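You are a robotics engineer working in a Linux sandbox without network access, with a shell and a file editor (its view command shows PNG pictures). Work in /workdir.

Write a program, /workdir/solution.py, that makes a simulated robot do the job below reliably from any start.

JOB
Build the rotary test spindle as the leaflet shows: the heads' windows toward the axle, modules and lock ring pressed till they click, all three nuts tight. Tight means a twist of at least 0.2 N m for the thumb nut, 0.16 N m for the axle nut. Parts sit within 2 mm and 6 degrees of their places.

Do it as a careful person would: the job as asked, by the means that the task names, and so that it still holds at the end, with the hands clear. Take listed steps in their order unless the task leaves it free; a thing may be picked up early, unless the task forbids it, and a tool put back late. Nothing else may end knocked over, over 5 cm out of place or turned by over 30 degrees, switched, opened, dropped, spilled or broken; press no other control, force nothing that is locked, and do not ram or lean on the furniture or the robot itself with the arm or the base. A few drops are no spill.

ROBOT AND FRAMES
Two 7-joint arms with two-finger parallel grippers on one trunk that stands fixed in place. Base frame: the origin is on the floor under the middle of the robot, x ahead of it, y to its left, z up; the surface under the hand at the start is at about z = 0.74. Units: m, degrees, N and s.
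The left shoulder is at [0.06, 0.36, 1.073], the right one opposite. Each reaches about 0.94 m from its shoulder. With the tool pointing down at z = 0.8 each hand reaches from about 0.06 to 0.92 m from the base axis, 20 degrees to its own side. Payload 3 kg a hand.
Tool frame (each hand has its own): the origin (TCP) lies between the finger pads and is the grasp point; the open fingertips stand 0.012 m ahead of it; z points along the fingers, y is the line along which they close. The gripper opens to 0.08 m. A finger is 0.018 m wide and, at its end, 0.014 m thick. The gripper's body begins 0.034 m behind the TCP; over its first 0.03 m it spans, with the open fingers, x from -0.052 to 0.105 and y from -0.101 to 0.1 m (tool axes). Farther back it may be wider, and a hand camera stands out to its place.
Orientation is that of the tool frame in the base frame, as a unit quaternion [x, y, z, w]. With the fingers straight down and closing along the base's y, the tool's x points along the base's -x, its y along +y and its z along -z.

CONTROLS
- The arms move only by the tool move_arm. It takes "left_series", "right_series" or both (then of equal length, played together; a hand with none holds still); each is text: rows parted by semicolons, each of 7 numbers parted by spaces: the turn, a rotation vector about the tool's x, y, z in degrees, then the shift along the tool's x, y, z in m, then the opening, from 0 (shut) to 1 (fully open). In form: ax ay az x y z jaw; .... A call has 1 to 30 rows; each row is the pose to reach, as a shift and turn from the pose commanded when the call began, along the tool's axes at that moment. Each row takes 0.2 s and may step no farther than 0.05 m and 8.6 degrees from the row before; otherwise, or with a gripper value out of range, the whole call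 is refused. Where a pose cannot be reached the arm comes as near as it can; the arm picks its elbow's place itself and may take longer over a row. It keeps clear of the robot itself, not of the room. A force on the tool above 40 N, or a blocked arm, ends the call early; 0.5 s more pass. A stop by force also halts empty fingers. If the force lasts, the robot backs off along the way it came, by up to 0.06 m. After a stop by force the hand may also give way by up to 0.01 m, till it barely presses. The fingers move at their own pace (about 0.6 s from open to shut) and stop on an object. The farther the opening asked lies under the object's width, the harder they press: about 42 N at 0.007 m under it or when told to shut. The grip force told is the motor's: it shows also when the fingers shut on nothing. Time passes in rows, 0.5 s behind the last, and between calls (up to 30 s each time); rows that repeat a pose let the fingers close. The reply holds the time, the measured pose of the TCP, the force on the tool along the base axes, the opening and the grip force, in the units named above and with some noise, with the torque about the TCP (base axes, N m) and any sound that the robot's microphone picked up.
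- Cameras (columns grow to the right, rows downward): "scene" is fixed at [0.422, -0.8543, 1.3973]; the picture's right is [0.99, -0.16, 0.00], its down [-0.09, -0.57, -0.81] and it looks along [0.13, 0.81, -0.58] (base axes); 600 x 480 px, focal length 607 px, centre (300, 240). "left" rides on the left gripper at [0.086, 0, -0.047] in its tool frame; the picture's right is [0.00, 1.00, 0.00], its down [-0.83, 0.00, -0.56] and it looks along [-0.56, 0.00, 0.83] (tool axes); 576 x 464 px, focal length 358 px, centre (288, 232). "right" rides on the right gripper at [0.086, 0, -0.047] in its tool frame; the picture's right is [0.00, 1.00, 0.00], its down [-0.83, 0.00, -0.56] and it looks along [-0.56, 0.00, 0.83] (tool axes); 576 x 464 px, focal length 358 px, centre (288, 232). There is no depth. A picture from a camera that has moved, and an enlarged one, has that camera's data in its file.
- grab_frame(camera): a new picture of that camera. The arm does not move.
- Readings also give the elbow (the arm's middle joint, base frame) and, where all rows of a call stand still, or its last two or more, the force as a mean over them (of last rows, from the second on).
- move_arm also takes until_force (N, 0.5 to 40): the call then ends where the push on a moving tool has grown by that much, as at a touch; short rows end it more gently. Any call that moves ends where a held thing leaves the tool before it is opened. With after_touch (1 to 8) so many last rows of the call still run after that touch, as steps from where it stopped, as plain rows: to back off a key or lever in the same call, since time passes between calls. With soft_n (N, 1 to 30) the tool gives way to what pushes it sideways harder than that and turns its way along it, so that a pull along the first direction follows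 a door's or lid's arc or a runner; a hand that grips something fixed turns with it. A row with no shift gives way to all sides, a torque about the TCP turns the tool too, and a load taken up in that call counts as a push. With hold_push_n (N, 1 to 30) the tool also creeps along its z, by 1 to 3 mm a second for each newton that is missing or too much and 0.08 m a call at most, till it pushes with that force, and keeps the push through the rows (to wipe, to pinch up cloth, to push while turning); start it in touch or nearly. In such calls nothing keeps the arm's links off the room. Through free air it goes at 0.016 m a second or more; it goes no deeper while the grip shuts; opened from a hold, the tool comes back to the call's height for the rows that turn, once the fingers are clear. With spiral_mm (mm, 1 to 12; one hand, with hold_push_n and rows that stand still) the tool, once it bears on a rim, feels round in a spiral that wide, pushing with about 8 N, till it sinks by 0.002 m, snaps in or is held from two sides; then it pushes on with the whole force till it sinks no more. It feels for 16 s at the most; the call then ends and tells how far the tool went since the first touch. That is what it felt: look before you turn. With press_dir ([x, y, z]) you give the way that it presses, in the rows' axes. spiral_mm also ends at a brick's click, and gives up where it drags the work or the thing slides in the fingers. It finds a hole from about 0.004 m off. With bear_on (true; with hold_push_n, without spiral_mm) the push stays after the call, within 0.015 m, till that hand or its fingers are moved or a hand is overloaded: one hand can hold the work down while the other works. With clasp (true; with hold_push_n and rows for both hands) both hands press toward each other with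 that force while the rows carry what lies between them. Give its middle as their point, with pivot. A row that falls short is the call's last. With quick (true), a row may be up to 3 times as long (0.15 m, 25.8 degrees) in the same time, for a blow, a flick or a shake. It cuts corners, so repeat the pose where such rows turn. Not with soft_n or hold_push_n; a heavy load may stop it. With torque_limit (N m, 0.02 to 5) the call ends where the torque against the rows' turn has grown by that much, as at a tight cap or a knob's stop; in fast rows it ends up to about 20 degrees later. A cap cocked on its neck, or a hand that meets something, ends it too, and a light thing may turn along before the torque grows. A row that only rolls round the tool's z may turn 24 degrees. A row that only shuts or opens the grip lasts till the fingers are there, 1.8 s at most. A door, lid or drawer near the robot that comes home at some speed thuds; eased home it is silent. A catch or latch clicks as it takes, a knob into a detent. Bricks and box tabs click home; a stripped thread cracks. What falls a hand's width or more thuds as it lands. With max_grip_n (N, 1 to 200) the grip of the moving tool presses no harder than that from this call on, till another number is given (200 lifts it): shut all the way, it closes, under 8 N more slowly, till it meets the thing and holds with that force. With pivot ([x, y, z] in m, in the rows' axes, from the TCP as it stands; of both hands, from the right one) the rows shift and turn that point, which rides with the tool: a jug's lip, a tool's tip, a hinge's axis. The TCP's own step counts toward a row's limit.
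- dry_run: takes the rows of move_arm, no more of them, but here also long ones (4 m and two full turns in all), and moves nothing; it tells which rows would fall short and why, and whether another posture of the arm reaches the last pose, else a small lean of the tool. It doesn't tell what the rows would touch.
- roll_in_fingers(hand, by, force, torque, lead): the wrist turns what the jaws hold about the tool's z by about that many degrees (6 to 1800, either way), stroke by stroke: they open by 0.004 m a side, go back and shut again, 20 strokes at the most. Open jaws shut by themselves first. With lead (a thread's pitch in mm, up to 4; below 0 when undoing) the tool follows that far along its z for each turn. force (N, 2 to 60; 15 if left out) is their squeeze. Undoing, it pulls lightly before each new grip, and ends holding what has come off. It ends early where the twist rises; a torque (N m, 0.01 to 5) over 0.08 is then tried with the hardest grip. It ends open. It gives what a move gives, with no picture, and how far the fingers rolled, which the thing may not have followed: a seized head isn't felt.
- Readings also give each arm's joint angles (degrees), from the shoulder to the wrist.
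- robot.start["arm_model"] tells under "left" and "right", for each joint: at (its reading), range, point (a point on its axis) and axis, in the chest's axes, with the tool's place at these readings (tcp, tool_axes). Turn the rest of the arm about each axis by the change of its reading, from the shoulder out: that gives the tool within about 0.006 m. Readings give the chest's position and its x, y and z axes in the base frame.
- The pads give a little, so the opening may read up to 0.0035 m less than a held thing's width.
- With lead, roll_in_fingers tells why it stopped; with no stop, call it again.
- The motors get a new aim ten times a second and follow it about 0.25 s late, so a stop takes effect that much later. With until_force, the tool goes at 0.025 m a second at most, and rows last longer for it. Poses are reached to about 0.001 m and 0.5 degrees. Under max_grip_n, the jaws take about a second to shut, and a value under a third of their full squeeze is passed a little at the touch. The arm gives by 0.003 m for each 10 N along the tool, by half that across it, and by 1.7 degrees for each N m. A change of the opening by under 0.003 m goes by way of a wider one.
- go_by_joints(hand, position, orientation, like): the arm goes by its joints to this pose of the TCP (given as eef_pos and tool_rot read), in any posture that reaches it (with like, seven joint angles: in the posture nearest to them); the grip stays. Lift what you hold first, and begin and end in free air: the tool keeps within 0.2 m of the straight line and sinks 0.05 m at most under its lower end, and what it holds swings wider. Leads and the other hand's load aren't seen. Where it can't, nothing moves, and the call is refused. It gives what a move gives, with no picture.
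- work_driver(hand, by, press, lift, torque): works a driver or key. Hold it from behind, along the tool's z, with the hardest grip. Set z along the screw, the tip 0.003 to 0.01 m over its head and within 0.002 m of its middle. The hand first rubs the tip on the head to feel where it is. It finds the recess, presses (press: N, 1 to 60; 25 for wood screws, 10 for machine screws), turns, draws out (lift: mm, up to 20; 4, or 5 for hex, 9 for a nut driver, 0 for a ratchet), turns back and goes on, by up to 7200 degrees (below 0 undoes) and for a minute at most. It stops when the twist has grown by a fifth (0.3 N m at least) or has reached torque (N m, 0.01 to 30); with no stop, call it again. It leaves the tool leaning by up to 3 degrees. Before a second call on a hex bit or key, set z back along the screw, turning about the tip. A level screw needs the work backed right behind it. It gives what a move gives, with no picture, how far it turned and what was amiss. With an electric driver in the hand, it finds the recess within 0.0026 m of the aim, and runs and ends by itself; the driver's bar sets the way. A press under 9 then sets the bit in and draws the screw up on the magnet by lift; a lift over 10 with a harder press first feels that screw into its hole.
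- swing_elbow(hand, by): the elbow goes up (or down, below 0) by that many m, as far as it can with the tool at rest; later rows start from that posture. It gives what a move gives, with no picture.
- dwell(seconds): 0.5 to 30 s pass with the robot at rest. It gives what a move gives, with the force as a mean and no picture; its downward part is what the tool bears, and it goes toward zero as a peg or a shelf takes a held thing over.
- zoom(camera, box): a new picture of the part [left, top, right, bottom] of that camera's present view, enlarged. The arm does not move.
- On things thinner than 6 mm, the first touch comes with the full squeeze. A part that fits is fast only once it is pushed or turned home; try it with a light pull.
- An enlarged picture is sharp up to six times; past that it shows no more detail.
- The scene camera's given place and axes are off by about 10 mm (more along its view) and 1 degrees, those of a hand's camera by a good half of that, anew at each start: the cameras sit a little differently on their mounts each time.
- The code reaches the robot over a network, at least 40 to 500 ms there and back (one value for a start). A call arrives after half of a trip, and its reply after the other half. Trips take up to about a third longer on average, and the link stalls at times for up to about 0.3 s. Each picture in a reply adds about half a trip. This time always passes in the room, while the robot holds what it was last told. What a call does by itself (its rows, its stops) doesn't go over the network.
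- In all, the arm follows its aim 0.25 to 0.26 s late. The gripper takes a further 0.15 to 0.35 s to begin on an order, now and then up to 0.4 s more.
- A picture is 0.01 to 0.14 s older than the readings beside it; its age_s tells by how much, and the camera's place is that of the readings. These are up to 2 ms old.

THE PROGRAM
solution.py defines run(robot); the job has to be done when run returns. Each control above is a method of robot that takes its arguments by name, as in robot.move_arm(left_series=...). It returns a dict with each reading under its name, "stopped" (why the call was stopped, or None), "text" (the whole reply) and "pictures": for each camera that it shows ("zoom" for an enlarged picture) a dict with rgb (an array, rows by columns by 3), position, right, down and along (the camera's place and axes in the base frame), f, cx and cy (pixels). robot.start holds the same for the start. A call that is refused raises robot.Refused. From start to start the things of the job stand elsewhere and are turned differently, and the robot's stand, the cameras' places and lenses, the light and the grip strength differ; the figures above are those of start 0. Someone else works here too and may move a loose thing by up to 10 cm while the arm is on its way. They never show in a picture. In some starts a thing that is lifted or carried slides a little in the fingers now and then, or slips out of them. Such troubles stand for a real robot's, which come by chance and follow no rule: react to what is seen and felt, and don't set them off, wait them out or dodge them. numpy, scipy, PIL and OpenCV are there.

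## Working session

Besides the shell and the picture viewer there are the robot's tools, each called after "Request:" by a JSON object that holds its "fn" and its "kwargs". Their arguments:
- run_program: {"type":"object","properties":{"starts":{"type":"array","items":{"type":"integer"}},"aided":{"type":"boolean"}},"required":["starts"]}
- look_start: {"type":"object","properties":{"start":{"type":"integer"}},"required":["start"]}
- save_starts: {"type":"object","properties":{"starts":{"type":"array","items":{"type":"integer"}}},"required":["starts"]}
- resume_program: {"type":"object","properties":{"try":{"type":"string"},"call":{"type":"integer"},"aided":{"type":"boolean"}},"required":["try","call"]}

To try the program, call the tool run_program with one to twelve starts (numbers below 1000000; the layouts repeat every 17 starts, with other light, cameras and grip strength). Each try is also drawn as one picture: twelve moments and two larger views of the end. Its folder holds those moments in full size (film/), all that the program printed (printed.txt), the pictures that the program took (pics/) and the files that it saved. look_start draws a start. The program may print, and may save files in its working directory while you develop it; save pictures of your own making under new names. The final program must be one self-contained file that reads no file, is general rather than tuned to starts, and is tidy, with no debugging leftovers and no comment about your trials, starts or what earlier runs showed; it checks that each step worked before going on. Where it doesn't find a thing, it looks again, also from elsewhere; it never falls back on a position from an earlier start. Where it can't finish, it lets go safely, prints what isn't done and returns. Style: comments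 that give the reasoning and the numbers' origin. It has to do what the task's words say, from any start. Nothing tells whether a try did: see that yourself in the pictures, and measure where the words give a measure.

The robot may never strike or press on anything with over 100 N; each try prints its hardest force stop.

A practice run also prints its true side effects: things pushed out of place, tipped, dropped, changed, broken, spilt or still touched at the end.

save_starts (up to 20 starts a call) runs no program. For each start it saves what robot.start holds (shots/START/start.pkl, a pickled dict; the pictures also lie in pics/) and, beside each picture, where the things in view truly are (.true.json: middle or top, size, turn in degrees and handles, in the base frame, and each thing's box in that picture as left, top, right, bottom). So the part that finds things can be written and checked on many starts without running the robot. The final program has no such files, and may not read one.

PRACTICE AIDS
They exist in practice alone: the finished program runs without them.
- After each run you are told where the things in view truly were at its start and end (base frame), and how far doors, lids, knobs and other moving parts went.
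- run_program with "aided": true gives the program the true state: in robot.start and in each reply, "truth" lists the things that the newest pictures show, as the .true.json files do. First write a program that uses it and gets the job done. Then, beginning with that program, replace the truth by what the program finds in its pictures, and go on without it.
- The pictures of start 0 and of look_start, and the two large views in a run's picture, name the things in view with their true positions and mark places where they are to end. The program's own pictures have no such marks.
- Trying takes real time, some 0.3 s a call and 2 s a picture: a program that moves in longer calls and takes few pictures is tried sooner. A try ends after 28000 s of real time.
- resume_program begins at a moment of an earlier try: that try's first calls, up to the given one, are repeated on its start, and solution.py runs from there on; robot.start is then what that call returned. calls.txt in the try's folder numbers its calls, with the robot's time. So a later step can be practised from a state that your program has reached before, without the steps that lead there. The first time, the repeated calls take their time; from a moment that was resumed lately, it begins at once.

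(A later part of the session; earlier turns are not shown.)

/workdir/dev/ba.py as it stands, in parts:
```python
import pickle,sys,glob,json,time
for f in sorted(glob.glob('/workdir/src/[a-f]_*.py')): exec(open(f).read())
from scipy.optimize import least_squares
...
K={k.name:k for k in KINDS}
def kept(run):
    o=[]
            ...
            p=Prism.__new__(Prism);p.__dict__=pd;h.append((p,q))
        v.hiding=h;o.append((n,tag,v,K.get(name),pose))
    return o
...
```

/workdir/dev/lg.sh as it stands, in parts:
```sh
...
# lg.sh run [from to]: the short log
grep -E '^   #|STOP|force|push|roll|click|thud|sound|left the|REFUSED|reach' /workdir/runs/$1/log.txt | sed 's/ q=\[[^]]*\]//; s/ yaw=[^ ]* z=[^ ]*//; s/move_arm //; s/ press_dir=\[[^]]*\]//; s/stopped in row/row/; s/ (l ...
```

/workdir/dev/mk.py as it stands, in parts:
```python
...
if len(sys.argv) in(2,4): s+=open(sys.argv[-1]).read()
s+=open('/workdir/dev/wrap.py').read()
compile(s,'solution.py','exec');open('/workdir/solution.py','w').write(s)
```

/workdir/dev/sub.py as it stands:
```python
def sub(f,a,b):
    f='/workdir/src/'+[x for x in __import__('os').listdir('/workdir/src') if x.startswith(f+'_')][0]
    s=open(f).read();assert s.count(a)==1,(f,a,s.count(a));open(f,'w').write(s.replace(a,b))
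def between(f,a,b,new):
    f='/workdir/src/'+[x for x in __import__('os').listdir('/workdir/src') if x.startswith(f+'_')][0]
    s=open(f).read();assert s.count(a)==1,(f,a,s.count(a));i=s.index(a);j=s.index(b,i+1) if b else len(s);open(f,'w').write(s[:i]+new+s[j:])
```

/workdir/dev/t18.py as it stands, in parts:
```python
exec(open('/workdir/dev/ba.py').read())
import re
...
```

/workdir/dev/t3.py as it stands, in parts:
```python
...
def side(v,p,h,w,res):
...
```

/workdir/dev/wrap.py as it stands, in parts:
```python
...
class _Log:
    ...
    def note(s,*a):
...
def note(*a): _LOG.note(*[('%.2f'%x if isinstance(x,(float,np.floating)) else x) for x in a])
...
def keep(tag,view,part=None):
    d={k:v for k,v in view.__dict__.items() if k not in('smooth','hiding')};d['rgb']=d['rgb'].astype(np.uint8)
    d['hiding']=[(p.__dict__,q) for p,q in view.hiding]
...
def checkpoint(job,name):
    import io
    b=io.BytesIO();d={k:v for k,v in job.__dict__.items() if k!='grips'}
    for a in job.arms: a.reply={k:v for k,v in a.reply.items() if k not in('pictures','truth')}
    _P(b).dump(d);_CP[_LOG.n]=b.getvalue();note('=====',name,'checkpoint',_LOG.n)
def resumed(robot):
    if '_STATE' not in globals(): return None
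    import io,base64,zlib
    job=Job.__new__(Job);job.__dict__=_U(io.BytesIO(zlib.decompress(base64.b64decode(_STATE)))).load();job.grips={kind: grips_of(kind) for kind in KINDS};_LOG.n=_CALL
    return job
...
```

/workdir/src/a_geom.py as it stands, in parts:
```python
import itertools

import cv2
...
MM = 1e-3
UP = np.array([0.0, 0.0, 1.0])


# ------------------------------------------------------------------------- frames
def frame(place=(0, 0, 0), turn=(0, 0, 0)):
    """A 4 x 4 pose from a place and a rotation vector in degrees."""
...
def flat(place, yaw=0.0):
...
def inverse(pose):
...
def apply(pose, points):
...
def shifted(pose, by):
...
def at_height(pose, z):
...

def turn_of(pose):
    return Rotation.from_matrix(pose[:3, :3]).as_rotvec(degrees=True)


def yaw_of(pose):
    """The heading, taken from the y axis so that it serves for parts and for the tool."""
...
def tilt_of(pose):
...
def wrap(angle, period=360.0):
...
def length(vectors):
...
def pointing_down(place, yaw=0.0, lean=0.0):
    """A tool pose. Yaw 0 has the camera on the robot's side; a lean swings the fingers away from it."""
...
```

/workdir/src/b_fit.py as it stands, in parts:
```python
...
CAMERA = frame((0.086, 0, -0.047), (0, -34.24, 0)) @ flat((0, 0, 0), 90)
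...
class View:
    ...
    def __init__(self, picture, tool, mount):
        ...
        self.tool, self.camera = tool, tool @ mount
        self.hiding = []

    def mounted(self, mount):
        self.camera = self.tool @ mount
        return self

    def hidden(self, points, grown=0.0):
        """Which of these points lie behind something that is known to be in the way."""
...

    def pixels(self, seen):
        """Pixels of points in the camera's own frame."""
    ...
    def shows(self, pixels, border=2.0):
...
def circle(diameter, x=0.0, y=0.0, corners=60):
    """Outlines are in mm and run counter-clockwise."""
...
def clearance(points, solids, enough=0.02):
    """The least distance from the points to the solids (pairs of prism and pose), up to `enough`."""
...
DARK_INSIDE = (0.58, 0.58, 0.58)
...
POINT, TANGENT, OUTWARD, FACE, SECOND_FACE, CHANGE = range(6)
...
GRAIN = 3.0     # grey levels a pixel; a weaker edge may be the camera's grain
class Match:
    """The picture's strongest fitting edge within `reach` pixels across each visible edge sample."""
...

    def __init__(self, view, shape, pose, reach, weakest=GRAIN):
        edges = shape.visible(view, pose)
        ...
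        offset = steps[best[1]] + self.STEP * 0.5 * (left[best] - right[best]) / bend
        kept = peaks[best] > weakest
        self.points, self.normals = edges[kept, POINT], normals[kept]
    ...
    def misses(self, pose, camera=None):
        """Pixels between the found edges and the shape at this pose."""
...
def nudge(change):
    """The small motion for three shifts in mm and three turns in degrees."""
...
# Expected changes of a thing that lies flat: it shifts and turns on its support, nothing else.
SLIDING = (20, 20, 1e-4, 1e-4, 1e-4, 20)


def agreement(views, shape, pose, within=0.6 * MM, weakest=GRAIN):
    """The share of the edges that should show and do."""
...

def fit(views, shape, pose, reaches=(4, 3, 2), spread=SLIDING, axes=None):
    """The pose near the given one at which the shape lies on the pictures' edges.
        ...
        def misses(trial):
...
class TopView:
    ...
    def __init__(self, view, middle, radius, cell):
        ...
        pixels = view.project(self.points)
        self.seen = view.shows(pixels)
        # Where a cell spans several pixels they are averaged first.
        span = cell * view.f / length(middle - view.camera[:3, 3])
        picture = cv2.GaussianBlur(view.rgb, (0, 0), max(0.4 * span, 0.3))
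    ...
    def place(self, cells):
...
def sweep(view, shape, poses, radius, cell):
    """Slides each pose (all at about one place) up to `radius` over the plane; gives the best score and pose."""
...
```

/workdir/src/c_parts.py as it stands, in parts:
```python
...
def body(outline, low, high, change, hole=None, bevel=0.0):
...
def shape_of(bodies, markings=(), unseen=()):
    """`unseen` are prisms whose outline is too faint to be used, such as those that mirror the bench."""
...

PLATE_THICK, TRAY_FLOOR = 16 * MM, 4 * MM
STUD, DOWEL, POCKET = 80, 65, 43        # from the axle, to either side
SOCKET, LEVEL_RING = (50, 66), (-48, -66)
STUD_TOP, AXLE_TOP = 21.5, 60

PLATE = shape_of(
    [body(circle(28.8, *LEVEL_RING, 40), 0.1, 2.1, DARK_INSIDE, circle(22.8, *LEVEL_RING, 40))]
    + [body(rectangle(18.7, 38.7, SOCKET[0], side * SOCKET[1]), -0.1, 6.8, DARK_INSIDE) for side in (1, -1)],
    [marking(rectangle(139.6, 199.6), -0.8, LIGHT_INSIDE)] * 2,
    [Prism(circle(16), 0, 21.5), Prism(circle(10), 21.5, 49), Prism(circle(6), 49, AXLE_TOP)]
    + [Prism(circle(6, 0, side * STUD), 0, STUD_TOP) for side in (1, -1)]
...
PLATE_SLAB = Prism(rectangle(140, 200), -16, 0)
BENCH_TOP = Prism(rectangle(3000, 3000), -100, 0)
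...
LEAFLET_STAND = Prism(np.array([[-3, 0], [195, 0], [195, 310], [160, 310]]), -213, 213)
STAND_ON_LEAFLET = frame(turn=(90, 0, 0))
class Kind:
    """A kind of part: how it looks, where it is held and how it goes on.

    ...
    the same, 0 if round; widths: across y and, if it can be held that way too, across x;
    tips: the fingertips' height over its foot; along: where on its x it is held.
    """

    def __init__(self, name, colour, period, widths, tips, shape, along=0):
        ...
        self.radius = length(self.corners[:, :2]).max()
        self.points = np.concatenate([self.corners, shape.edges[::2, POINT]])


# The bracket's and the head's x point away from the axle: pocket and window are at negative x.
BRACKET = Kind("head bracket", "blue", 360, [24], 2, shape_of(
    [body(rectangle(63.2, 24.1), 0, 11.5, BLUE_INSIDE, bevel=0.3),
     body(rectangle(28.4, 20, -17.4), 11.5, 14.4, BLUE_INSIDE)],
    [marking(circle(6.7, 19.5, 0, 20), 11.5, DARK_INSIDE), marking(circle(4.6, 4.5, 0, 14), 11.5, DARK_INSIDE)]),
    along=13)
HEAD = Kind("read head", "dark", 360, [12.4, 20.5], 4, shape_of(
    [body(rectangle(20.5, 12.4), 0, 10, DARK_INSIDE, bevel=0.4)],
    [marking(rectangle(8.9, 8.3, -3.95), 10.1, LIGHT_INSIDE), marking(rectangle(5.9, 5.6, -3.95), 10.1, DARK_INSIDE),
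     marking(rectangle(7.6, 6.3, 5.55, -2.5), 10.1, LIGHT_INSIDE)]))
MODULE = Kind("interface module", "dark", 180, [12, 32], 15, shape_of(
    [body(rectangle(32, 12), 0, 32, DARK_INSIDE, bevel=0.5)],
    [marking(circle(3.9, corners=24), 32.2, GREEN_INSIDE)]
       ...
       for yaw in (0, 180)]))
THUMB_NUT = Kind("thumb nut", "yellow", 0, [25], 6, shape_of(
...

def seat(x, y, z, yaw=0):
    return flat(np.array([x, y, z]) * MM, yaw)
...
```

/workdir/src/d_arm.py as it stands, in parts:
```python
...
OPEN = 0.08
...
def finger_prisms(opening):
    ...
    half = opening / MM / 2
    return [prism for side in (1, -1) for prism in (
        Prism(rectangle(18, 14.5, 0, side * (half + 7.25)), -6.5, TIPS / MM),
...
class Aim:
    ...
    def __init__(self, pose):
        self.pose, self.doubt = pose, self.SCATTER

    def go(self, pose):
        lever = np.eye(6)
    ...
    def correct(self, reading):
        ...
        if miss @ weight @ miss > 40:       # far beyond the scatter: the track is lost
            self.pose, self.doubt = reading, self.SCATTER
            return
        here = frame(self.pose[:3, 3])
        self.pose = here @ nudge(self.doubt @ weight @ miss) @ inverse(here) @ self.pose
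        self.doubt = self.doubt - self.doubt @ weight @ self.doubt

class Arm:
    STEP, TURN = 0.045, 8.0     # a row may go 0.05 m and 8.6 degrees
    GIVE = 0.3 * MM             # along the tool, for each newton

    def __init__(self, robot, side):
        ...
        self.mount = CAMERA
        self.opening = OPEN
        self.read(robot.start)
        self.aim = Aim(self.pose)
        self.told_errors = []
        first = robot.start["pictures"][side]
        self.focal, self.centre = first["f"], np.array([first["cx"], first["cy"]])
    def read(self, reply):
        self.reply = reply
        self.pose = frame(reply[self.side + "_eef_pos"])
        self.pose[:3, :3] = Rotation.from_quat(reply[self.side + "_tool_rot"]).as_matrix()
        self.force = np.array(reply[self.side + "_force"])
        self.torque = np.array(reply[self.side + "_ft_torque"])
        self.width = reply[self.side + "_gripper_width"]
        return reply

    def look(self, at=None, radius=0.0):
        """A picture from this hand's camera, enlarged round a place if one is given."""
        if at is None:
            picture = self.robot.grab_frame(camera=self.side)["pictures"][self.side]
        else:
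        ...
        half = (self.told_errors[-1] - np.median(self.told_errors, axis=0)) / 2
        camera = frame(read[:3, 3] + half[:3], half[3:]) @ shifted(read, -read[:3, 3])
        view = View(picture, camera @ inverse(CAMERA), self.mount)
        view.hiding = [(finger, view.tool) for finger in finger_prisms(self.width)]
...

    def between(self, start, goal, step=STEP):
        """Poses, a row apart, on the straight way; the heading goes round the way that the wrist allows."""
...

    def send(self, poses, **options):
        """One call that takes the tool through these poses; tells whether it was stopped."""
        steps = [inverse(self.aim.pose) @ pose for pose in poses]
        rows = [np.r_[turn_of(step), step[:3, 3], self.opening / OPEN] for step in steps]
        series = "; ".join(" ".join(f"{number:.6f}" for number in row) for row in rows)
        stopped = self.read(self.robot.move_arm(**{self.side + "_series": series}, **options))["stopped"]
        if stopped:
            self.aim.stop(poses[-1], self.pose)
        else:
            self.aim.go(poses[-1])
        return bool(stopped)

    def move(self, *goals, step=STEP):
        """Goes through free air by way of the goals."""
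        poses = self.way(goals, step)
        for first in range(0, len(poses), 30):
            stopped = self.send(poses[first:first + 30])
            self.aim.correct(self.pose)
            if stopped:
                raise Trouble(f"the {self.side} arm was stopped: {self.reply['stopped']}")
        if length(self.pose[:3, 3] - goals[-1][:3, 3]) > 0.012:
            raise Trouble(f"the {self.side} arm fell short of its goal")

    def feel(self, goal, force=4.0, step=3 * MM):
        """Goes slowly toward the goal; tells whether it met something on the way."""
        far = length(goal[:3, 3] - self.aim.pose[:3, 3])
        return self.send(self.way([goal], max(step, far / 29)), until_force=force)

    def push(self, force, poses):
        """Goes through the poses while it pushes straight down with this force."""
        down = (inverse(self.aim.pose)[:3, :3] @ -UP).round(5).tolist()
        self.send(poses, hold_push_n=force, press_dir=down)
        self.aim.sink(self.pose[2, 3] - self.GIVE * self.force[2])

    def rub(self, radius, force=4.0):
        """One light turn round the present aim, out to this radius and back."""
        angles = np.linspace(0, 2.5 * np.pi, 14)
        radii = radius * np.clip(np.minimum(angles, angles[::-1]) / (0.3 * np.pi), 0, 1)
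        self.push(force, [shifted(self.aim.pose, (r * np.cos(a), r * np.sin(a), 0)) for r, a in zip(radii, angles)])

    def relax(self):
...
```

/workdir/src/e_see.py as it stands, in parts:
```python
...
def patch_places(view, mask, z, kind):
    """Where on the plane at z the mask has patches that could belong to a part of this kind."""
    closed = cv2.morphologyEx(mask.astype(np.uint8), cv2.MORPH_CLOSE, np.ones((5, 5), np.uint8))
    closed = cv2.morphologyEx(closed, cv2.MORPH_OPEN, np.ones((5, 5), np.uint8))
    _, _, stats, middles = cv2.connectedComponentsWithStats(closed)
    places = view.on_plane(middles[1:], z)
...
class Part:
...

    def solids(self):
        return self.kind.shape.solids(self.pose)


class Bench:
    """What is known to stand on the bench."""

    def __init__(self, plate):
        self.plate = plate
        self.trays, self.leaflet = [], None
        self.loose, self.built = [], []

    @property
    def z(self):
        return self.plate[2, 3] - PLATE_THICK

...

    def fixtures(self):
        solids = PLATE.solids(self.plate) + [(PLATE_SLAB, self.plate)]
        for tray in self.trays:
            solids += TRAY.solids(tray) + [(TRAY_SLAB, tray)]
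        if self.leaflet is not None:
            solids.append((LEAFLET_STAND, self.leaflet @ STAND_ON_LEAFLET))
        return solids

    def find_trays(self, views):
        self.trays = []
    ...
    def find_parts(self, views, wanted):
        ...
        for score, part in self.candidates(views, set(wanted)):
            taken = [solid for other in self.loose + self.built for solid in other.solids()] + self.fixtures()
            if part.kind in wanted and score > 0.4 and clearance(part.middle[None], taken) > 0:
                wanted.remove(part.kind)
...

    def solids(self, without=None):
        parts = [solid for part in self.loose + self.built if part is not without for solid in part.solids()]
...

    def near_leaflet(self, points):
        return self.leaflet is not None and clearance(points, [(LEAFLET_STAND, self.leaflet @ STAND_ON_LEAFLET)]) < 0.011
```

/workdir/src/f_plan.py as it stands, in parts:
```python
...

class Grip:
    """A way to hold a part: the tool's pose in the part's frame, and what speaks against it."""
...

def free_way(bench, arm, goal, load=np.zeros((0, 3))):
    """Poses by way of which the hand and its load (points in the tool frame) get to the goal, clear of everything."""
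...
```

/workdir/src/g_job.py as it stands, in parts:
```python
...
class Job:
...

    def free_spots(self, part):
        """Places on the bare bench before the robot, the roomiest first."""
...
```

```bash
cd /workdir && cp -r src src_v017 && cat > dev/e1.py <<'E'
exec(open('/workdir/dev/sub.py').read())
# ---------------- geometry
sub('a',"import itertools\n","import functools\nimport itertools\n")
sub('a','''def turn_of(pose):''','''def turned(pose, turn, about=None):
    """The pose turned by a rotation vector in the base frame, about a point or its own origin."""
    about = pose[:3, 3] if about is None else about
    return frame(about, turn) @ shifted(pose, -about)


def apart(pose, other):
    return length(pose[:3, 3] - other[:3, 3])


def turn_of(pose):''')
# ---------------- fitting
sub('b','''        self.hiding = []

''','''        self.hiding = []
        self.explained = np.zeros(self.rgb.shape[:2], np.uint8)

''')
sub('b','''    def pixels(self, seen):''','''    def explain(self, solids):
        """Marks the pixels that show these known solids, so that a search passes them over."""
        for prism, pose in solids:
            seen = apply(inverse(self.camera) @ pose, prism.corners)
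            if seen[:, 2].min() > 0.02:
                hull = cv2.convexHull(np.rint(self.pixels(seen)).astype(np.int32))
                cv2.fillConvexPoly(self.explained, hull, 1)
                cv2.polylines(self.explained, [hull], True, 1, 5)

    def pixels(self, seen):''')
between('b','def agreement(','def fit(','''def tally(views, shape, pose, within=0.6 * MM):
    """How many of the shape's edge samples the pictures show, and how many they should."""
    hits = expected = 0
    for view in views:
        tolerance = max(1.0, within * view.f / apart(pose, view.camera))
        match = Match(view, shape, pose, 2 * tolerance)
        hits += np.sum(np.abs(match.misses(pose)) < tolerance)
        expected += match.expected
    return hits, expected


def agreement(views, shape, pose, within=0.6 * MM):
    """The share of the edges that should show and do."""
    hits, expected = tally(views, shape, pose, within)
    return hits / max(expected, 25)


def evidence(views, shape, pose, within=0.6 * MM):
    """For choosing among poses: unlike the share, it favours the pose that explains more of the pictures."""
    hits, expected = tally(views, shape, pose, within)
    return hits - 1.5 * (expected - hits)


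''')
sub('b','pose, reach, weakest=GRAIN):','pose, reach):')
sub('b','peaks[best] > weakest','peaks[best] > GRAIN')
sub('b','''SLIDING = (20, 20, 1e-4, 1e-4, 1e-4, 20)
''','''FIXED = 1e-4
SLIDING = (20, 20, FIXED, FIXED, FIXED, 20)
''')
sub('b','''        self.seen = view.shows(pixels)
''','''        self.seen = view.shows(pixels)
        self.seen &= cv2.remap(view.explained, pixels.astype(np.float32), None, cv2.INTER_NEAREST) == 0
''')
# ---------------- kit
sub('c','80, 65, 43        #','80, 65, 44.5      #')
sub('c','''    tips: the fingertips' height over its foot; along: where on its x it is held.
''','''    tips: the fingertips' height over its foot; along: where on its x it is held.
''')
sub('c','where it is held and how it goes on.','and where it is held.')
sub('c','how it looks, and where','how it looks and where')
sub('c','"blue", 360, [24], 2','"blue", 360, [24, 63], 2')
between('c','def seat(x',None,'''class Step:
    """One part of the leaflet, and its seat on the plate.

    entry: the height over the plate at which its foot first meets its guide (stud, pocket, socket, axle);
    caught: how far over its seat it may still be when it has got into that guide, which for a nut is
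    where the thread begins and for a module where its latch does; torque: a nut's twist in N m.
    """

    def __init__(self, kind, place, yaw=0, entry=AXLE_TOP, caught=1.2, clicks=False, torque=0.0):
        self.kind, self.seat = kind, flat(np.array(place) * MM, yaw)
        self.depth, self.caught = (entry - place[2]) * MM, caught * MM
        self.clicks, self.torque = clicks, torque


# The leaflet's order. The bracket's hole for the stud lies 19.5 mm from its middle. The heights add
# up from the axle's shoulder at 22 mm and the parts' sizes.
SIDES = (1, -1)
STEPS = ([Step(BRACKET, (0, side * (STUD - 19.5), 0), side * 90, STUD_TOP) for side in SIDES]
         + [Step(THUMB_NUT, (0, side * STUD, 12), 0, STUD_TOP, 7.4, torque=0.2) for side in SIDES]
         + [Step(HEAD, (0, side * POCKET, 11.6), side * 90, 14.4, 0.9) for side in SIDES]
         + [Step(LEVEL, (*LEVEL_RING, 0), 0, 3, 0.8)]
         + [Step(MODULE, (SOCKET[0], side * SOCKET[1], 0), 90, 8, 6.3, clicks=True) for side in SIDES]
         + [Step(BEARING, (0, 0, 22)), Step(SPACER, (0, 0, 30)), Step(BEARING, (0, 0, 42)),
            Step(HUB, (0, 0, 20)), Step(DISC, (0, 0, 24)), Step(LOCK_RING, (0, 0, 36.3), caught=2.5, clicks=True),
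            Step(AXLE_NUT, (0, 0, 50), caught=7.6, torque=0.16)])
''')
sub('c','''PLATE = shape_of(
    [body(circle(28.8, *LEVEL_RING, 40), 0.1, 2.1, DARK_INSIDE, circle(22.8, *LEVEL_RING, 40))]''','''PLATE = shape_of(
    [body(circle(28.8, *LEVEL_RING, 40), 0.1, 2.1, DARK_INSIDE, circle(22.8, *LEVEL_RING, 40))]''')
s=open('/workdir/src/c_parts.py').read().replace('SIDES = (1, -1)\n','').replace('side in (1, -1)','side in SIDES');open('/workdir/src/c_parts.py','w').write(s)
s=open('/workdir/src/d_arm.py').read().replace('side in (1, -1)','side in SIDES');open('/workdir/src/d_arm.py','w').write(s)
sub('a','UP = np.array([0.0, 0.0, 1.0])\n','UP = np.array([0.0, 0.0, 1.0])\nSIDES = (1, -1)\n')
# ---------------- arm
sub('d','''        here = frame(self.pose[:3, 3])
        self.pose = here @ nudge(self.doubt @ weight @ miss) @ inverse(here) @ self.pose
''','''        change = self.doubt @ weight @ miss
        self.pose = shifted(turned(self.pose, change[3:]), change[:3] * MM)
''')
sub('d','''        self.pose, self.doubt = pose, self.SCATTER

''','''        self.pose, self.doubt = pose, self.SCATTER.copy()

''')
sub('d','reading, self.SCATTER\n','reading, self.SCATTER.copy()\n')
sub('d','''    GIVE = 0.3 * MM             # along the tool, for each newton
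''','''    GIVE = np.array([0.15, 0.15, 0.3]) * MM     # for each newton, with the tool pointing down
''')
sub('d','''        self.opening = OPEN
        self.read(robot.start)
''','''        self.opening = OPEN
        self.clicks = 0
        self.read(robot.start)
        self.first_posture = self.posture
''')
sub('d','''        self.reply = reply
''','''        self.stopped = reply["stopped"]
        self.clicks += any(sound in str(reply.get("heard")) for sound in ("snap", "click"))
        self.posture = list(reply[self.side + "_joint angles"])
''')
sub('d','''        self.torque = np.array(reply[self.side + "_ft_torque"])
''','')
sub('d','''_gripper_width"]
        return reply
''','''_gripper_width"]

    @property
    def unloaded(self):
        """Where the tool would be without the force on it."""
        return shifted(self.pose, -self.GIVE * self.force)
''')
sub('d','''        camera = frame(read[:3, 3] + half[:3], half[3:]) @ shifted(read, -read[:3, 3])
''','''        camera = shifted(turned(read, half[3:]), half[:3])
''')
between('d','    def send(self',None,'''    def send(self, poses, **options):
        """One call that takes the tool through these poses; tells whether it ended at a limit given to it."""
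        steps = [inverse(self.aim.pose) @ pose for pose in poses]
        rows = [np.r_[turn_of(step), step[:3, 3], self.opening / OPEN] for step in steps]
        series = "; ".join(" ".join(f"{number:.6f}" for number in row) for row in rows)
        try:
            self.read(self.robot.move_arm(**{self.side + "_series": series}, **options))
        except self.robot.Refused as refusal:
            raise Trouble(f"a move was refused: {refusal}") from refusal
        if not self.stopped:
            self.aim.go(poses[-1])
        elif "on the row's line" in self.stopped:
            self.aim.stop(poses[-1], self.pose)
        else:
            self.aim = Aim(self.pose)
        if self.stopped and "asked" not in self.stopped:
            self.aim = Aim(self.pose)
            raise Trouble(self.stopped)
        return bool(self.stopped)

    def move(self, *goals, step=STEP):
        """Goes through free air by way of the goals."""
        poses = self.way(goals, step)
        for first in range(0, len(poses), 30):
            self.send(poses[first:first + 30])
            self.aim.correct(self.pose)
        if apart(self.pose, goals[-1]) > 0.008 or length(turn_of(inverse(self.pose) @ goals[-1])) > 4:
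            raise Trouble(f"the {self.side} arm fell short of its goal")

    def feel(self, goal, force=3.0, step=3 * MM):
        """Goes slowly toward the goal; tells whether it met something on the way."""
        met = self.send(self.way([goal], max(step, apart(goal, self.aim.pose) / 29)), until_force=force)
        if not met and length(self.force) < 2:
            self.aim.correct(self.pose)
        return met

    def push(self, force, poses):
        """Goes through the poses while it pushes straight down with this force."""
        down = (inverse(self.aim.pose)[:3, :3] @ -UP).round(5).tolist()
        self.send(poses, hold_push_n=force, press_dir=down)
        self.aim.sink(self.unloaded[2, 3])

    def rub(self, middle, radius, force=4.0):
        """One light turn round a level place, out to this radius and back."""
        angles = np.linspace(0, 2.5 * np.pi, 14)
        radii = radius * np.clip(np.minimum(angles, angles[::-1]) / (0.3 * np.pi), 0, 1)
        places = middle + radii[:, None] * np.column_stack([np.cos(angles), np.sin(angles)])
        self.push(force, [shifted(self.aim.pose, (*(place - self.aim.pose[:2, 3]), 0)) for place in places])

    def relax(self):
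        """Gives way to the force on the tool, so that nothing springs when the fingers open."""
        self.send([self.aim.pose] * 3)
        self.send([shifted(self.aim.pose, self.GIVE * self.force)])

    def rolled(self, to, pace, lead=0.0):
        """Poses, `pace` degrees apart, that roll the tool till the wrist's turn is `to`; it advances `lead` a turn."""
        by = self.wrist_turn(self.aim.pose) - to
        angles = np.linspace(0, by, int(abs(by) / pace) + 2)[1:]
        return [self.aim.pose @ flat(UP * lead * angle / 360, angle) for angle in angles]

    def set_fingers(self, opening):
        self.opening = min(opening, OPEN)
        self.send([self.aim.pose])

    @property
    def twisted(self):
        """The elbow drifts over many moves; with the upper arm turned far, the wrist's range is no longer as reckoned."""
        return abs(self.posture[2]) > 75

    def untwist(self):
        try:
            self.read(self.robot.go_by_joints(hand=self.side, position=self.rest[:3, 3].tolist(), like=self.first_posture,
                                              orientation=Rotation.from_matrix(self.rest[:3, :3]).as_quat().tolist()))
        except self.robot.Refused:
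            return
        self.aim = Aim(self.pose)
''')
E
python3 dev/e1.py; grep -h STOP runs/01[4-8]*/log.txt | sed 's/.*STOP//' | sed 's/[0-9.]\+/N/g; s/left hand/H/; s/right hand/H/' | sort | uniq -c | cut -c1-400
```

```text
      1  fingers rolled: N | strokes: N | stopped: it turns too hard, or the strokes slip, at about N N m
      1  fingers rolled: N | strokes: N | stopped: the grip shut on nothing
      5  fingers rolled: N | strokes: N | stopped: the jaws are shut, and hold nothing
     13  fingers rolled: N | strokes: N | stopped: the twist at the wrist rose to the torque asked for
      2  stopped in row N (H): the held thing left the tool; the commanded pose is now the measured one
      3  stopped in row N (H): the torque grew by the amount asked; the commanded pose is now the measured one
    160  stopped in row N (H): touch
      1  stops so far: N, the hardest at N N | stopped in row N (H): the force on the tool passed its limit at N N (the readings are from after the stop); the commanded pose is now the measured one
      1  stops so far: N, the hardest at N N | stopped in row N (H): touch
```

```bash
cd /workdir && cat > dev/e2.py <<'E'
exec(open('/workdir/dev/sub.py').read())
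between('d','''        try:
            self.read(self.robot.move_arm(''','    def move(self','''        try:
            reply = self.robot.move_arm(**{self.side + "_series": series}, **options)
        except self.robot.Refused as refusal:
            raise Trouble(f"a move was refused: {refusal}") from refusal
        self.read(reply)
        reason = reply["stopped"]
        if not reason:
            self.aim.go(poses[-1])
        elif "as much as was asked" in reason:
            self.aim.stop(poses[-1], self.pose)
        else:
            self.aim = Aim(self.pose)
            if "torque grew" not in reason:
                raise Trouble(reason)
        return bool(reason)

''')
sub('d','''        self.stopped = reply["stopped"]
''','')
# ---------------- seeing
sub('e','''    closed = cv2.morphologyEx(mask.astype(np.uint8), cv2.MORPH_CLOSE, np.ones((5, 5), np.uint8))
    closed = cv2.morphologyEx(closed, cv2.MORPH_OPEN, np.ones((5, 5), np.uint8))
''','''    closed = cv2.morphologyEx(mask.astype(np.uint8), cv2.MORPH_CLOSE, np.ones((5, 5), np.uint8))
    closed = cv2.morphologyEx(closed * (1 - view.explained), cv2.MORPH_OPEN, np.ones((5, 5), np.uint8))
''')
sub('e','''    def solids(self):
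        return self.kind.shape.solids(self.pose)
''','''    def solids(self):
        return self.kind.shape.solids(self.pose)

    def agreement(self, views):
        return agreement(views, self.kind.shape, self.pose)

    def locate(self, view, radius):
        """Corrects its place and heading from a close picture; tells whether it is there."""
        shape, has_heading = self.kind.shape, self.kind.period or tilt_of(self.pose) > 1
        turns = range(0, 360 if has_heading else 1, 10)
        _, pose = sweep(view, shape, [turned(self.pose, UP * turn, self.middle) for turn in turns], radius, 0.5 * MM)
        self.pose = max((fit([view], shape, start, (5, 3, 2), SLIDING if has_heading else SLIDING[:5] + (FIXED,))
                         for start in (pose, self.pose)), key=lambda fitted: evidence([view], shape, fitted))
        return self.agreement([view]) > 0.6
''')
sub('e','''    def fixtures(self):''','''    def lying(self, kind, place, attitude):
        """The pose of a part that is turned like `attitude` and touches the floor, with its middle over the place."""
        pose = shifted(attitude, place - Part(kind, attitude).middle)
        return shifted(pose, UP * (self.floor_at(place) - apply(pose, kind.corners)[:, 2].min()))

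    def stands(self, pose):
        return tilt_of(pose) < 4 and abs(pose[2, 3] - self.floor_at(pose[:3, 3])) < 1.5 * MM

    def fixtures(self):''')
sub('e','''    def find_trays(self, views):''','''    def follow_plate(self, views, start=None):
        """The plate is loose and shifts a little under the work; what is built on it goes along."""
        start = self.plate if start is None else start
        before = [view.hiding for view in views]
        for view in views:
            view.hiding = view.hiding + [solid for part in self.built for solid in part.solids()]
        plate = max((fit(views, PLATE, start, reaches, (3, 3, FIXED, FIXED, FIXED, 2))
                     for reaches in ((8, 5, 3, 2), (30, 20, 12, 8, 5, 3, 2))), key=lambda pose: evidence(views, PLATE, pose))
        seen = agreement(views, PLATE, plate) > 0.6
        note("plate", (plate - self.plate)[:2, 3] * 1e3, plate[:2, 3] * 1e3, yaw_of(plate), agreement(views, PLATE, plate))
        for view, hiding in zip(views, before):
            view.hiding = hiding
        if seen:
            for part in self.built:
                part.pose = plate @ inverse(self.plate) @ part.pose
            self.plate = plate
        return seen

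    def find_trays(self, views):''')
sub('e','''    def solids(self, without=None):''','''    def odd_places(self, views, kind):
        """Places with a patch of this kind's colour that no known part accounts for, in more than one picture."""
        for view in views:
            view.explain(self.known_solids())
        places = np.concatenate([patch_places(view, colour_patches(view)[kind.colour], self.z + 0.014, kind)
                                 for view in views])
        together = length(places[:, None] - places[None]) < 0.018
        return [places[near].mean(axis=0) for near in together if near.sum() > 1]

    def recognise(self, views, kind, place):
        """The part of this kind near the place, in whatever way it lies, or None. It takes pictures from several sides."""
        shape, found = kind.shape, []
        for view in views:
            view.explain(self.known_solids())
            view.hiding = view.hiding + self.known_solids() + [(PLATE_SLAB, self.plate)]

        def best(poses, within=0.6 * MM):
            return max(poses, key=lambda pose: evidence(views, shape, pose, within))

        def refined(pose):
            return fit(views, shape, pose, (10, 7, 5, 3, 2), (10, 10, 10, 15, 15, 15), frame(Part(kind, pose).middle))

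        for view, tilt in itertools.product(views, kind.tilts):
            poses = [self.lying(kind, place, turned(frame(turn=tilt), UP * yaw)) for yaw in range(0, 360, 12)]
            found.append((*sweep(view, shape, poses, 0.04, max(shape.radius / 25, 0.7 * MM)), view))
        poses = []
        for _, pose, view in sorted(found, key=lambda entry: -entry[0])[:16]:
            # One picture leaves open how far along the line of sight it is, should it lie on something.
            sight = view.camera[:3, 3] - Part(kind, pose).middle
            poses.append(refined(best([shifted(pose, sight / sight[2] * rise * MM) for rise in range(-16, 41, 4)], 1.5 * MM)))
        # Its outline may fit as well with another side up; the markings decide.
        pose = best(poses)
        middle = frame(UP * kind.height / 2)
        pose = best(refined(pose @ middle @ frame(turn=turn) @ inverse(middle))
                    for turn in Rotation.create_group("O" if kind.period else "D2").as_rotvec(degrees=True))
        if self.stands(pose):
            pose = fit(views, shape, self.standing(pose[:3, 3], yaw_of(pose)))
        elif not kind.period:       # a round part's y is laid level, for the fingers to close along
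            pose = pose @ flat((0, 0, 0), np.degrees(np.arctan2(pose[2, 1], pose[2, 0])))
        part = Part(kind, pose)
        note("recognised", kind.name, part.middle * 1e3, tilt_of(pose), yaw_of(pose), part.agreement(views))
        return part if part.agreement(views) > 0.6 and clearance(part.middle[None], self.solids()) > 0 else None

    def seat_of(self, step, views):
        """Where a step's part belongs. A head belongs in its bracket, which has some play on the dowel."""
        seat = self.plate @ step.seat
        for bracket in self.built:
            if step.kind is HEAD and bracket.kind is BRACKET and apart(bracket.pose, seat) < BRACKET.radius:
                seen = fit(views, BRACKET.shape, bracket.pose, (6, 4, 3, 2), (1, 1, FIXED, FIXED, FIXED, 3))
                seat = seen @ inverse(bracket.pose) @ seat
        return seat

    def at_seat(self, step, views):
        """The step's part, if the pictures show it on its seat or on the way down to it."""
        shape, seat = step.kind.shape, self.seat_of(step, views)
        for view in views:
            view.hiding = view.hiding + self.known_solids()
        poses = [fit(views, shape, shifted(seat, UP * height), (5, 3, 2), (0.3, 0.3, 3, FIXED, FIXED, 3 if step.kind.period else FIXED))
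                 for height in np.arange(0, step.depth + 2 * MM, 2 * MM)]
        part = Part(step.kind, max(poses, key=lambda pose: evidence(views, shape, pose)))
        note("built", (part.pose - seat)[:3, 3] * 1e3, part.agreement(views))
        return part if part.agreement(views) > 0.5 and length((part.pose - seat)[:2, 3]) < 2 * MM else None

    def known_solids(self):
        return PLATE.solids(self.plate) + [solid for part in self.loose + self.built for solid in part.solids()]

    def solids(self, without=None):''')
sub('c','''        self.points = np.concatenate([self.corners, shape.edges[::2, POINT]])
''','''        self.points = np.concatenate([self.corners, shape.edges[::2, POINT]])
        # After a fall it may lie on any face or lean on something; these are rotation vectors from upright.
        axes = np.array([(0, 1, 0), (1, 0, 0), (0, -1, 0), (-1, 0, 0)][:4 if period else 1])
        angles = (30, 60, 90) if period else (22, 45, 68, 90, 120, 150)
        self.tilts = [(0, 0, 0), (0, 180, 0)] + [axis * angle for axis in axes for angle in angles]
''')
# ---------------- planning
between('f','class Grip:','def free_way(','''# Leaning one way brings the box on the hand's back down to the bench, the other way the camera.
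LEANS = (-48, 29)


class Grip:
    """A way to hold a part as it lies, and what speaks against it.

    yaw: the tool's heading in the part's frame; lean: how far it leans from pointing down; rise: how
    much shallower than usual it holds; aside: how far along the fingers' width from the usual place.
    """

    def __init__(self, kind, down, yaw, lean, rise, aside):
        """`down` is the way that gravity points, in the part's frame turned by the yaw."""
        self.kind, self.yaw, self.rise, self.aside = kind, yaw, rise, aside
        self.lean = wrap(lean + np.degrees(np.arctan2(down[0], -down[2])))      # on the part
        self.crosswise = bool(kind.period) and yaw % 180 == 90
        self.width = kind.widths[int(self.crosswise)]
        # Fingers that come askew need a wider opening; in shutting they turn the part square.
        skew = np.radians(abs(wrap(yaw, 90))) if kind.period else 0.0
        self.span = self.width / np.cos(skew) + 0.018 * np.tan(skew)
        # It is set down as near to upright as the hand can lean; the last 14 degrees it tips by itself.
        self.tilt = next(tilt for tilt in (0, 90, -90, 180, -180) if LEANS[0] - 14 < self.lean - tilt < LEANS[1] + 14)
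        self.put_lean = min(max(self.lean - self.tilt, LEANS[0]), LEANS[1])
        self.cost = (np.hypot(lean, self.lean - self.tilt) / 11 + abs(self.tilt) / 6 + 12 * abs(down[1]) + 16 * skew
                     + rise / (1.5 * MM) + self.crosswise * self.width / 0.01 + (4 + abs(aside) / 0.01 if aside else 0))

    @functools.cached_property
    def tool(self):
        """The tool's pose in the part's frame."""
        kind = self.kind
        middle = (kind.tips + kind.height) / 2
        depth = middle - kind.tips - self.rise
        return (pointing_down((0 if self.crosswise else kind.along, 0, middle), self.yaw, self.lean)
                @ frame((-self.aside, 0, depth - TIPS)))


def grips_of(part):
    """All grips on a part, the easiest first."""
    kind, upright, grips = part.kind, tilt_of(part.pose) < 20, []
    yaws = [0, 90, 180, 270] + [15, -15, 30, -30, 165, 195, 150, 210] * int(upright) if kind.period else range(0, 360, 15)
    leans = (0, 8, -8, 15, -15, 22, -22, LEANS[1], -30, -40, LEANS[0])
    rises = np.arange(0, (kind.height - kind.tips) / 2 + 3 * MM, 1.5 * MM)
    for yaw in yaws:
        down = -(part.pose @ flat((0, 0, 0), yaw))[2, :3]
        if abs(down[1]) > 0.6:      # the lower finger would have to get under the part
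            continue
        lengthwise = bool(kind.period) and yaw % 180 != 90
        asides = [aside for aside in np.array([0, 5, -5, 12, -12, 26, -26]) * MM if abs(aside) < 6 * MM
                  or lengthwise and abs(kind.along + aside * np.cos(np.radians(yaw))) < kind.widths[1] / 2 - 3 * MM]
        grips += [Grip(kind, down, yaw, *choice) for choice in itertools.product(leans, rises, asides)]
    return sorted(grips, key=lambda grip: grip.cost)


class Stance:
    """The hand at a part: its pose, how wide it may open there, and what speaks against it."""

    # The fingers' gap to the part and their room to all sides, from ample to tight.
    FITS = ((5 * MM, 4 * MM), (4 * MM, 1.5 * MM), (2 * MM, 0.5 * MM))

    def __init__(self, bench, arm, part, pose, grip):
        self.pose, self.tool, self.cost = pose, pose @ grip.tool, np.inf
        if not arm.reaches(self.tool):
            return
        solids = bench.solids(without=part)
        hand, shut = apply(self.tool, HAND_POINTS), apply(self.tool, finger_points(grip.width))
        if clearance(shut, solids, MM) < 0.7 * MM or bench.near_leaflet(hand) or clearance(hand, solids, 2 * MM) < 2 * MM:
            return
        for rank, (gap, room) in enumerate(self.FITS):
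            self.opening = grip.span + 2 * gap
            fingers = finger_points(self.opening)
            outward = (np.sign(fingers) * (1, 1, 0)) @ self.tool[:3, :3].T * (1, 1, 0)
            if clearance(apply(self.tool, fingers) + room * outward, solids, MM) > 0.7 * MM:
                self.cost = rank + arm.strain(self.tool) + 3 * arm.mishaps_near(self.tool)
                return


class Plan:
    """Which arm takes a part, by which grip, and how it stands there and at the seat.

    Without a stance at the seat, the part is only brought to where it is better to get at.
    """

    DETOUR = 10     # what speaks against that

    def __init__(self, part, arm, grip, take, put=None):
        self.part, self.arm, self.grip, self.take, self.put = part, arm, grip, take, put
        self.cost = grip.cost + take.cost + (put.cost if put else self.DETOUR)


def best_plan(bench, arms, part, step):
    """The easiest way to bring a part to a step's seat or nearer to it, or None."""
    seat = bench.plate @ step.seat
    goals = [seat @ flat((0, 0, 0), yaw) for yaw in range(0, 360, part.kind.period or 15)]
    known_well = bench.stands(part.pose) or length((part.pose - seat)[:2, 3]) < 3 * MM and tilt_of(part.pose) < 4
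    best, costs = None, {}

    def put_cost(arm, goal, grip):
        """A round part's grips differ only by a turn, so they share their stances at the seat."""
        key = (arm.side, (goal @ grip.tool + 1e-7).round(4).tobytes())
        if key not in costs:
            costs[key] = Stance(bench, arm, part, goal, grip).cost
        return costs[key]

    for grip, arm in itertools.product(grips_of(part), arms):
        # Only plain grips are true enough for fitting, and a nut must be held along its axis.
        plain = known_well and grip.cost < 4 and abs(grip.lean) < (1 if step.torque else 16)
        left = (best.cost if best else np.inf) - grip.cost - (0 if plain else Plan.DETOUR)
        if left <= 0 or not arm.reaches(part.pose @ grip.tool) or arm.strain(part.pose @ grip.tool) >= left:
            continue
        take = Stance(bench, arm, part, part.pose, grip)
        if take.cost < left:
            plans = [Plan(part, arm, grip, take)] + [best] * bool(best)
            if plain:
                goal = goals[np.argmin([put_cost(arm, goal, grip) for goal in goals])]
                plans.append(Plan(part, arm, grip, take, Stance(bench, arm, part, goal, grip)))
            best = min(plans, key=lambda plan: plan.cost)
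    return best


''')
sub('d','''    def between(self, start''','''    def mishaps_near(self, pose):
        """How often things went wrong with the tool in about this pose, so that another is tried."""
        return sum(apart(pose, other) < 0.09 and length(turn_of(inverse(pose) @ other)) < 20 for other in self.mishaps)

    def between(self, start''')
sub('d','''        self.clicks = 0
''','''        self.clicks = 0
        self.mishaps = []
''')
E
python3 dev/e2.py
cat > src/g_work.py <<'E'


# ------------------------------------------------------------------------- getting about and looking round

class Workplace:
    """Both arms, and how they get to know the bench."""

    # Tool places from which a hand's camera covers its half of the bench, about 0.3 m above it.
    LOOKOUTS = ((0.40, 0.46, 1.03), (0.66, 0.44, 1.03), (0.66, 0.14, 1.03), (0.40, 0.15, 1.03), (0.54, 0.02, 1.05))

    def __init__(self, robot):
        self.arms = [Arm(robot, side) for side in ("left", "right")]
        self.bench = None
        self.rounds = 0

    def travel(self, arm, goal, load=NO_LOAD):
        way = free_way(self.bench, arm, goal, load) if self.bench else [at_height(arm.pose, goal[2, 3]), goal]
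        arm.move(*way, step=0.03 if len(load) else arm.STEP)

    def park(self, arm):
        if apart(arm.pose, arm.rest) > 0.02:
            self.travel(arm, arm.rest)
        if arm.twisted:
            arm.untwist()

    def give_way_to(self, arm):
        """Only one arm at a time is over the bench."""
        for other in self.arms:
            if other is not arm or other.twisted:
                self.park(other)

    def overviews(self, arm):
        """Pictures of this arm's half of the bench; each round looks from somewhat elsewhere."""
        self.give_way_to(arm)
        arm.opening = OPEN
        shift, yaw = ((0, 0), (0.03, 20), (-0.03, -20))[self.rounds % 3]
        views = []
        for x, y, z in sorted((self.LOOKOUTS, self.LOOKOUTS[::-1]), key=lambda row: abs(row[0][1] * arm.sign - arm.pose[1, 3]))[0]:
            self.travel(arm, pointing_down((x, (y + shift) * arm.sign, z), yaw * arm.sign, -12))
            views.append(arm.look())
            keep("survey", views[-1])
        return views

    def close_views(self, place):
        """Pictures of a place from up to three sides, taken at 0.2 m."""
        arm = max(self.arms, key=lambda arm: arm.sign * place[1] - 0.3 * length(arm.pose[:3, 3] - place))
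        self.give_way_to(arm)
        arm.opening = OPEN
        views = {}
        for yaw, lean in itertools.product((-110, 0, 100, 50, -55), (-10, 15)):
            tool = pointing_down(place, arm.bearing(place) + yaw * arm.sign, lean) @ frame(-apply(CAMERA, UP * 0.2))
            if len(views) < 3 and yaw not in views and arm.reaches(tool) and not self.bench.near_leaflet(apply(tool, HAND_POINTS)):
                self.travel(arm, tool)
                views[yaw] = arm.look(place, 0.08)
                keep("close", views[yaw])
        return list(views.values())

    @staticmethod
    def find_plate(views, z):
        score, plate = max((search_all_over(view, PLATE, z, range(0, 360, 4)) for view in views), key=lambda pair: pair[0])
        if score < 0.4:
            raise Trouble("the base plate was not found")
        return plate

    def feel_plate(self, arm, plate):
        """The plate's height, by a touch on its free corner."""
        spot = apply(plate, (-0.052, 0.07, TIPS))
        tool = min((pointing_down(spot, yaw_of(plate) + yaw) for yaw in (-45, 135)), key=arm.strain)
        arm.opening = 0.004
        arm.move(shifted(tool, UP * 0.1), shifted(tool, UP * 0.015))
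        if not arm.feel(shifted(tool, -UP * 0.01)):
            raise Trouble("the base plate is not where it was seen")
        z = arm.pose[2, 3] - TIPS
        arm.move(shifted(tool, UP * 0.12))
        return z

    def find_mount(self, arm, far, z):
        """Measures the arm's camera on the plate; z is the plate's height, if it has been felt yet."""
        plate = self.find_plate(far, z or BENCH_HEIGHT + PLATE_THICK)
        near = []
        facing = flat(plate[:3, 3], arm.bearing(plate[:3, 3]))
        for yaw, tilt in ((-90, 0), (-30, 20), (30, -20), (90, 0)):
            arm.move(facing @ frame(turn=(tilt, 0, 0)) @ pointing_down((-0.03, 0, 0.15), yaw))
            near.append(arm.look())
        mount, plate = calibrate(near, plate, CAMERA, (24, 16, 10, 6, 4))
        if min(agreement([view], PLATE, plate, MM) for view in near) < 0.5:
            raise Trouble("the views of the base plate don't agree")
        plate = at_height(plate, z or self.feel_plate(arm, plate))
        arm.mount, plate = calibrate(near + far, plate, mount, (16, 10, 6, 4, 3, 2, 2), rise=FIXED)
        note("cal", arm.side, plate[:3, 3] * 1e3, yaw_of(plate), (arm.mount - CAMERA)[:3, 3] * 1e3, np.array([agreement([view], PLATE, plate) for view in near]), agreement(near[:1], FINGERTIPS, near[0].tool))
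        return plate

    def first_survey(self):
        """Measures both cameras and finds everything on the bench."""
        views, plate = [], None
        for arm in self.arms:
            far = self.overviews(arm)
            plate = self.find_mount(arm, far, None if plate is None else plate[2, 3])
            views += far
        self.bench = Bench(plate)
        self.bench.find_all(views)

    def survey_again(self, kind, last_seen):
        """Maps the bench anew, and looks closely at whatever could be a part of this kind that has gone astray."""
        bench = self.bench
        self.rounds += 1
        views = [view for arm in sorted(self.arms, key=lambda arm: -apart(arm.pose, arm.rest)) for view in self.overviews(arm)]
        if not (bench.follow_plate(views) or bench.follow_plate(views, self.find_plate(views, bench.plate[2, 3]))):
            raise Trouble("the base plate was not found")
        known = [part for part in bench.loose if part.kind is kind]
        missing = bench.find_all(views).count(kind)
        # From afar a part that has fallen over may pass for upright, so none in a new place is trusted yet.
        new = [part for part in bench.loose if part.kind is kind and all(apart(part.pose, old.pose) > 4 * MM for old in known)]
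        bench.loose = [part for part in bench.loose if part not in new]
        missing += len(new)
        odd = bench.odd_places(views, kind) + [np.r_[last_seen[:2], bench.z + 0.014]]
        visited = []
        for place in [part.middle for part in new] + sorted(odd, key=lambda place: max(length((place - last_seen)[:2]), 0.12)):
            if missing and len(visited) < 6 and all(length(place - other) > 0.03 for other in visited):
                visited.append(place)
                views = self.close_views(place)
                part = views and bench.recognise(views, kind, place)
                if part:
                    bench.loose.append(part)
                    missing -= 1
E
cat > src/h_hand.py <<'E'


# ------------------------------------------------------------------------- handling one part

class Handling:
    """One arm's dealings with one part, from taking it up to letting it go."""

    HOVER = 0.035       # over a part's guide: room for a look at the plate, and for a part that has slid down
    STROKE = 135        # a nut is turned between this wrist angle and its opposite
    PITCH = 1 * MM      # of the M6 threads

    def __init__(self, place, step, plan):
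        self.place, self.bench, self.step, self.plan = place, place.bench, step, plan
        self.arm, self.part, self.kind = plan.arm, plan.part, step.kind
        self.held = None            # the part's pose in the tool frame, while it is in the fingers
        self.first_sight = 0.0      # how well it showed there
        self.fast = False           # whether its latch has clicked or its nut is tight

    def trouble(self, what):
        return Trouble(f"the {self.kind.name} {what}")

    def look_at_part(self, margin):
        return self.arm.look(self.part.middle, self.kind.shape.radius + margin)

    # ---- taking it up

    def above_part(self, room):
        """The pose for gripping, drawn back upward (square to the closing line) till the fingertips have this room."""
        tool = self.part.pose @ self.plan.grip.tool
        away = UP - tool[2, 1] * tool[:3, 1]
        top = apply(self.part.pose, self.kind.corners)[:, 2].max()
        return shifted(tool, away / away[2] * (top + room - apply(tool, finger_points(self.arm.opening))[:, 2].min()))

    def sight(self, view, radius):
        before = self.part.pose
        found = self.part.locate(view, radius)
        note("seen", self.kind.name, self.part.agreement([view]), (self.part.pose - before)[:3, 3] * 1e3, self.part.pose[:3, 3] * 1e3, yaw_of(self.part.pose))
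        keep("seen", view, self.part)
        if not found:
            raise self.trouble("is not where it was")

    def take(self):
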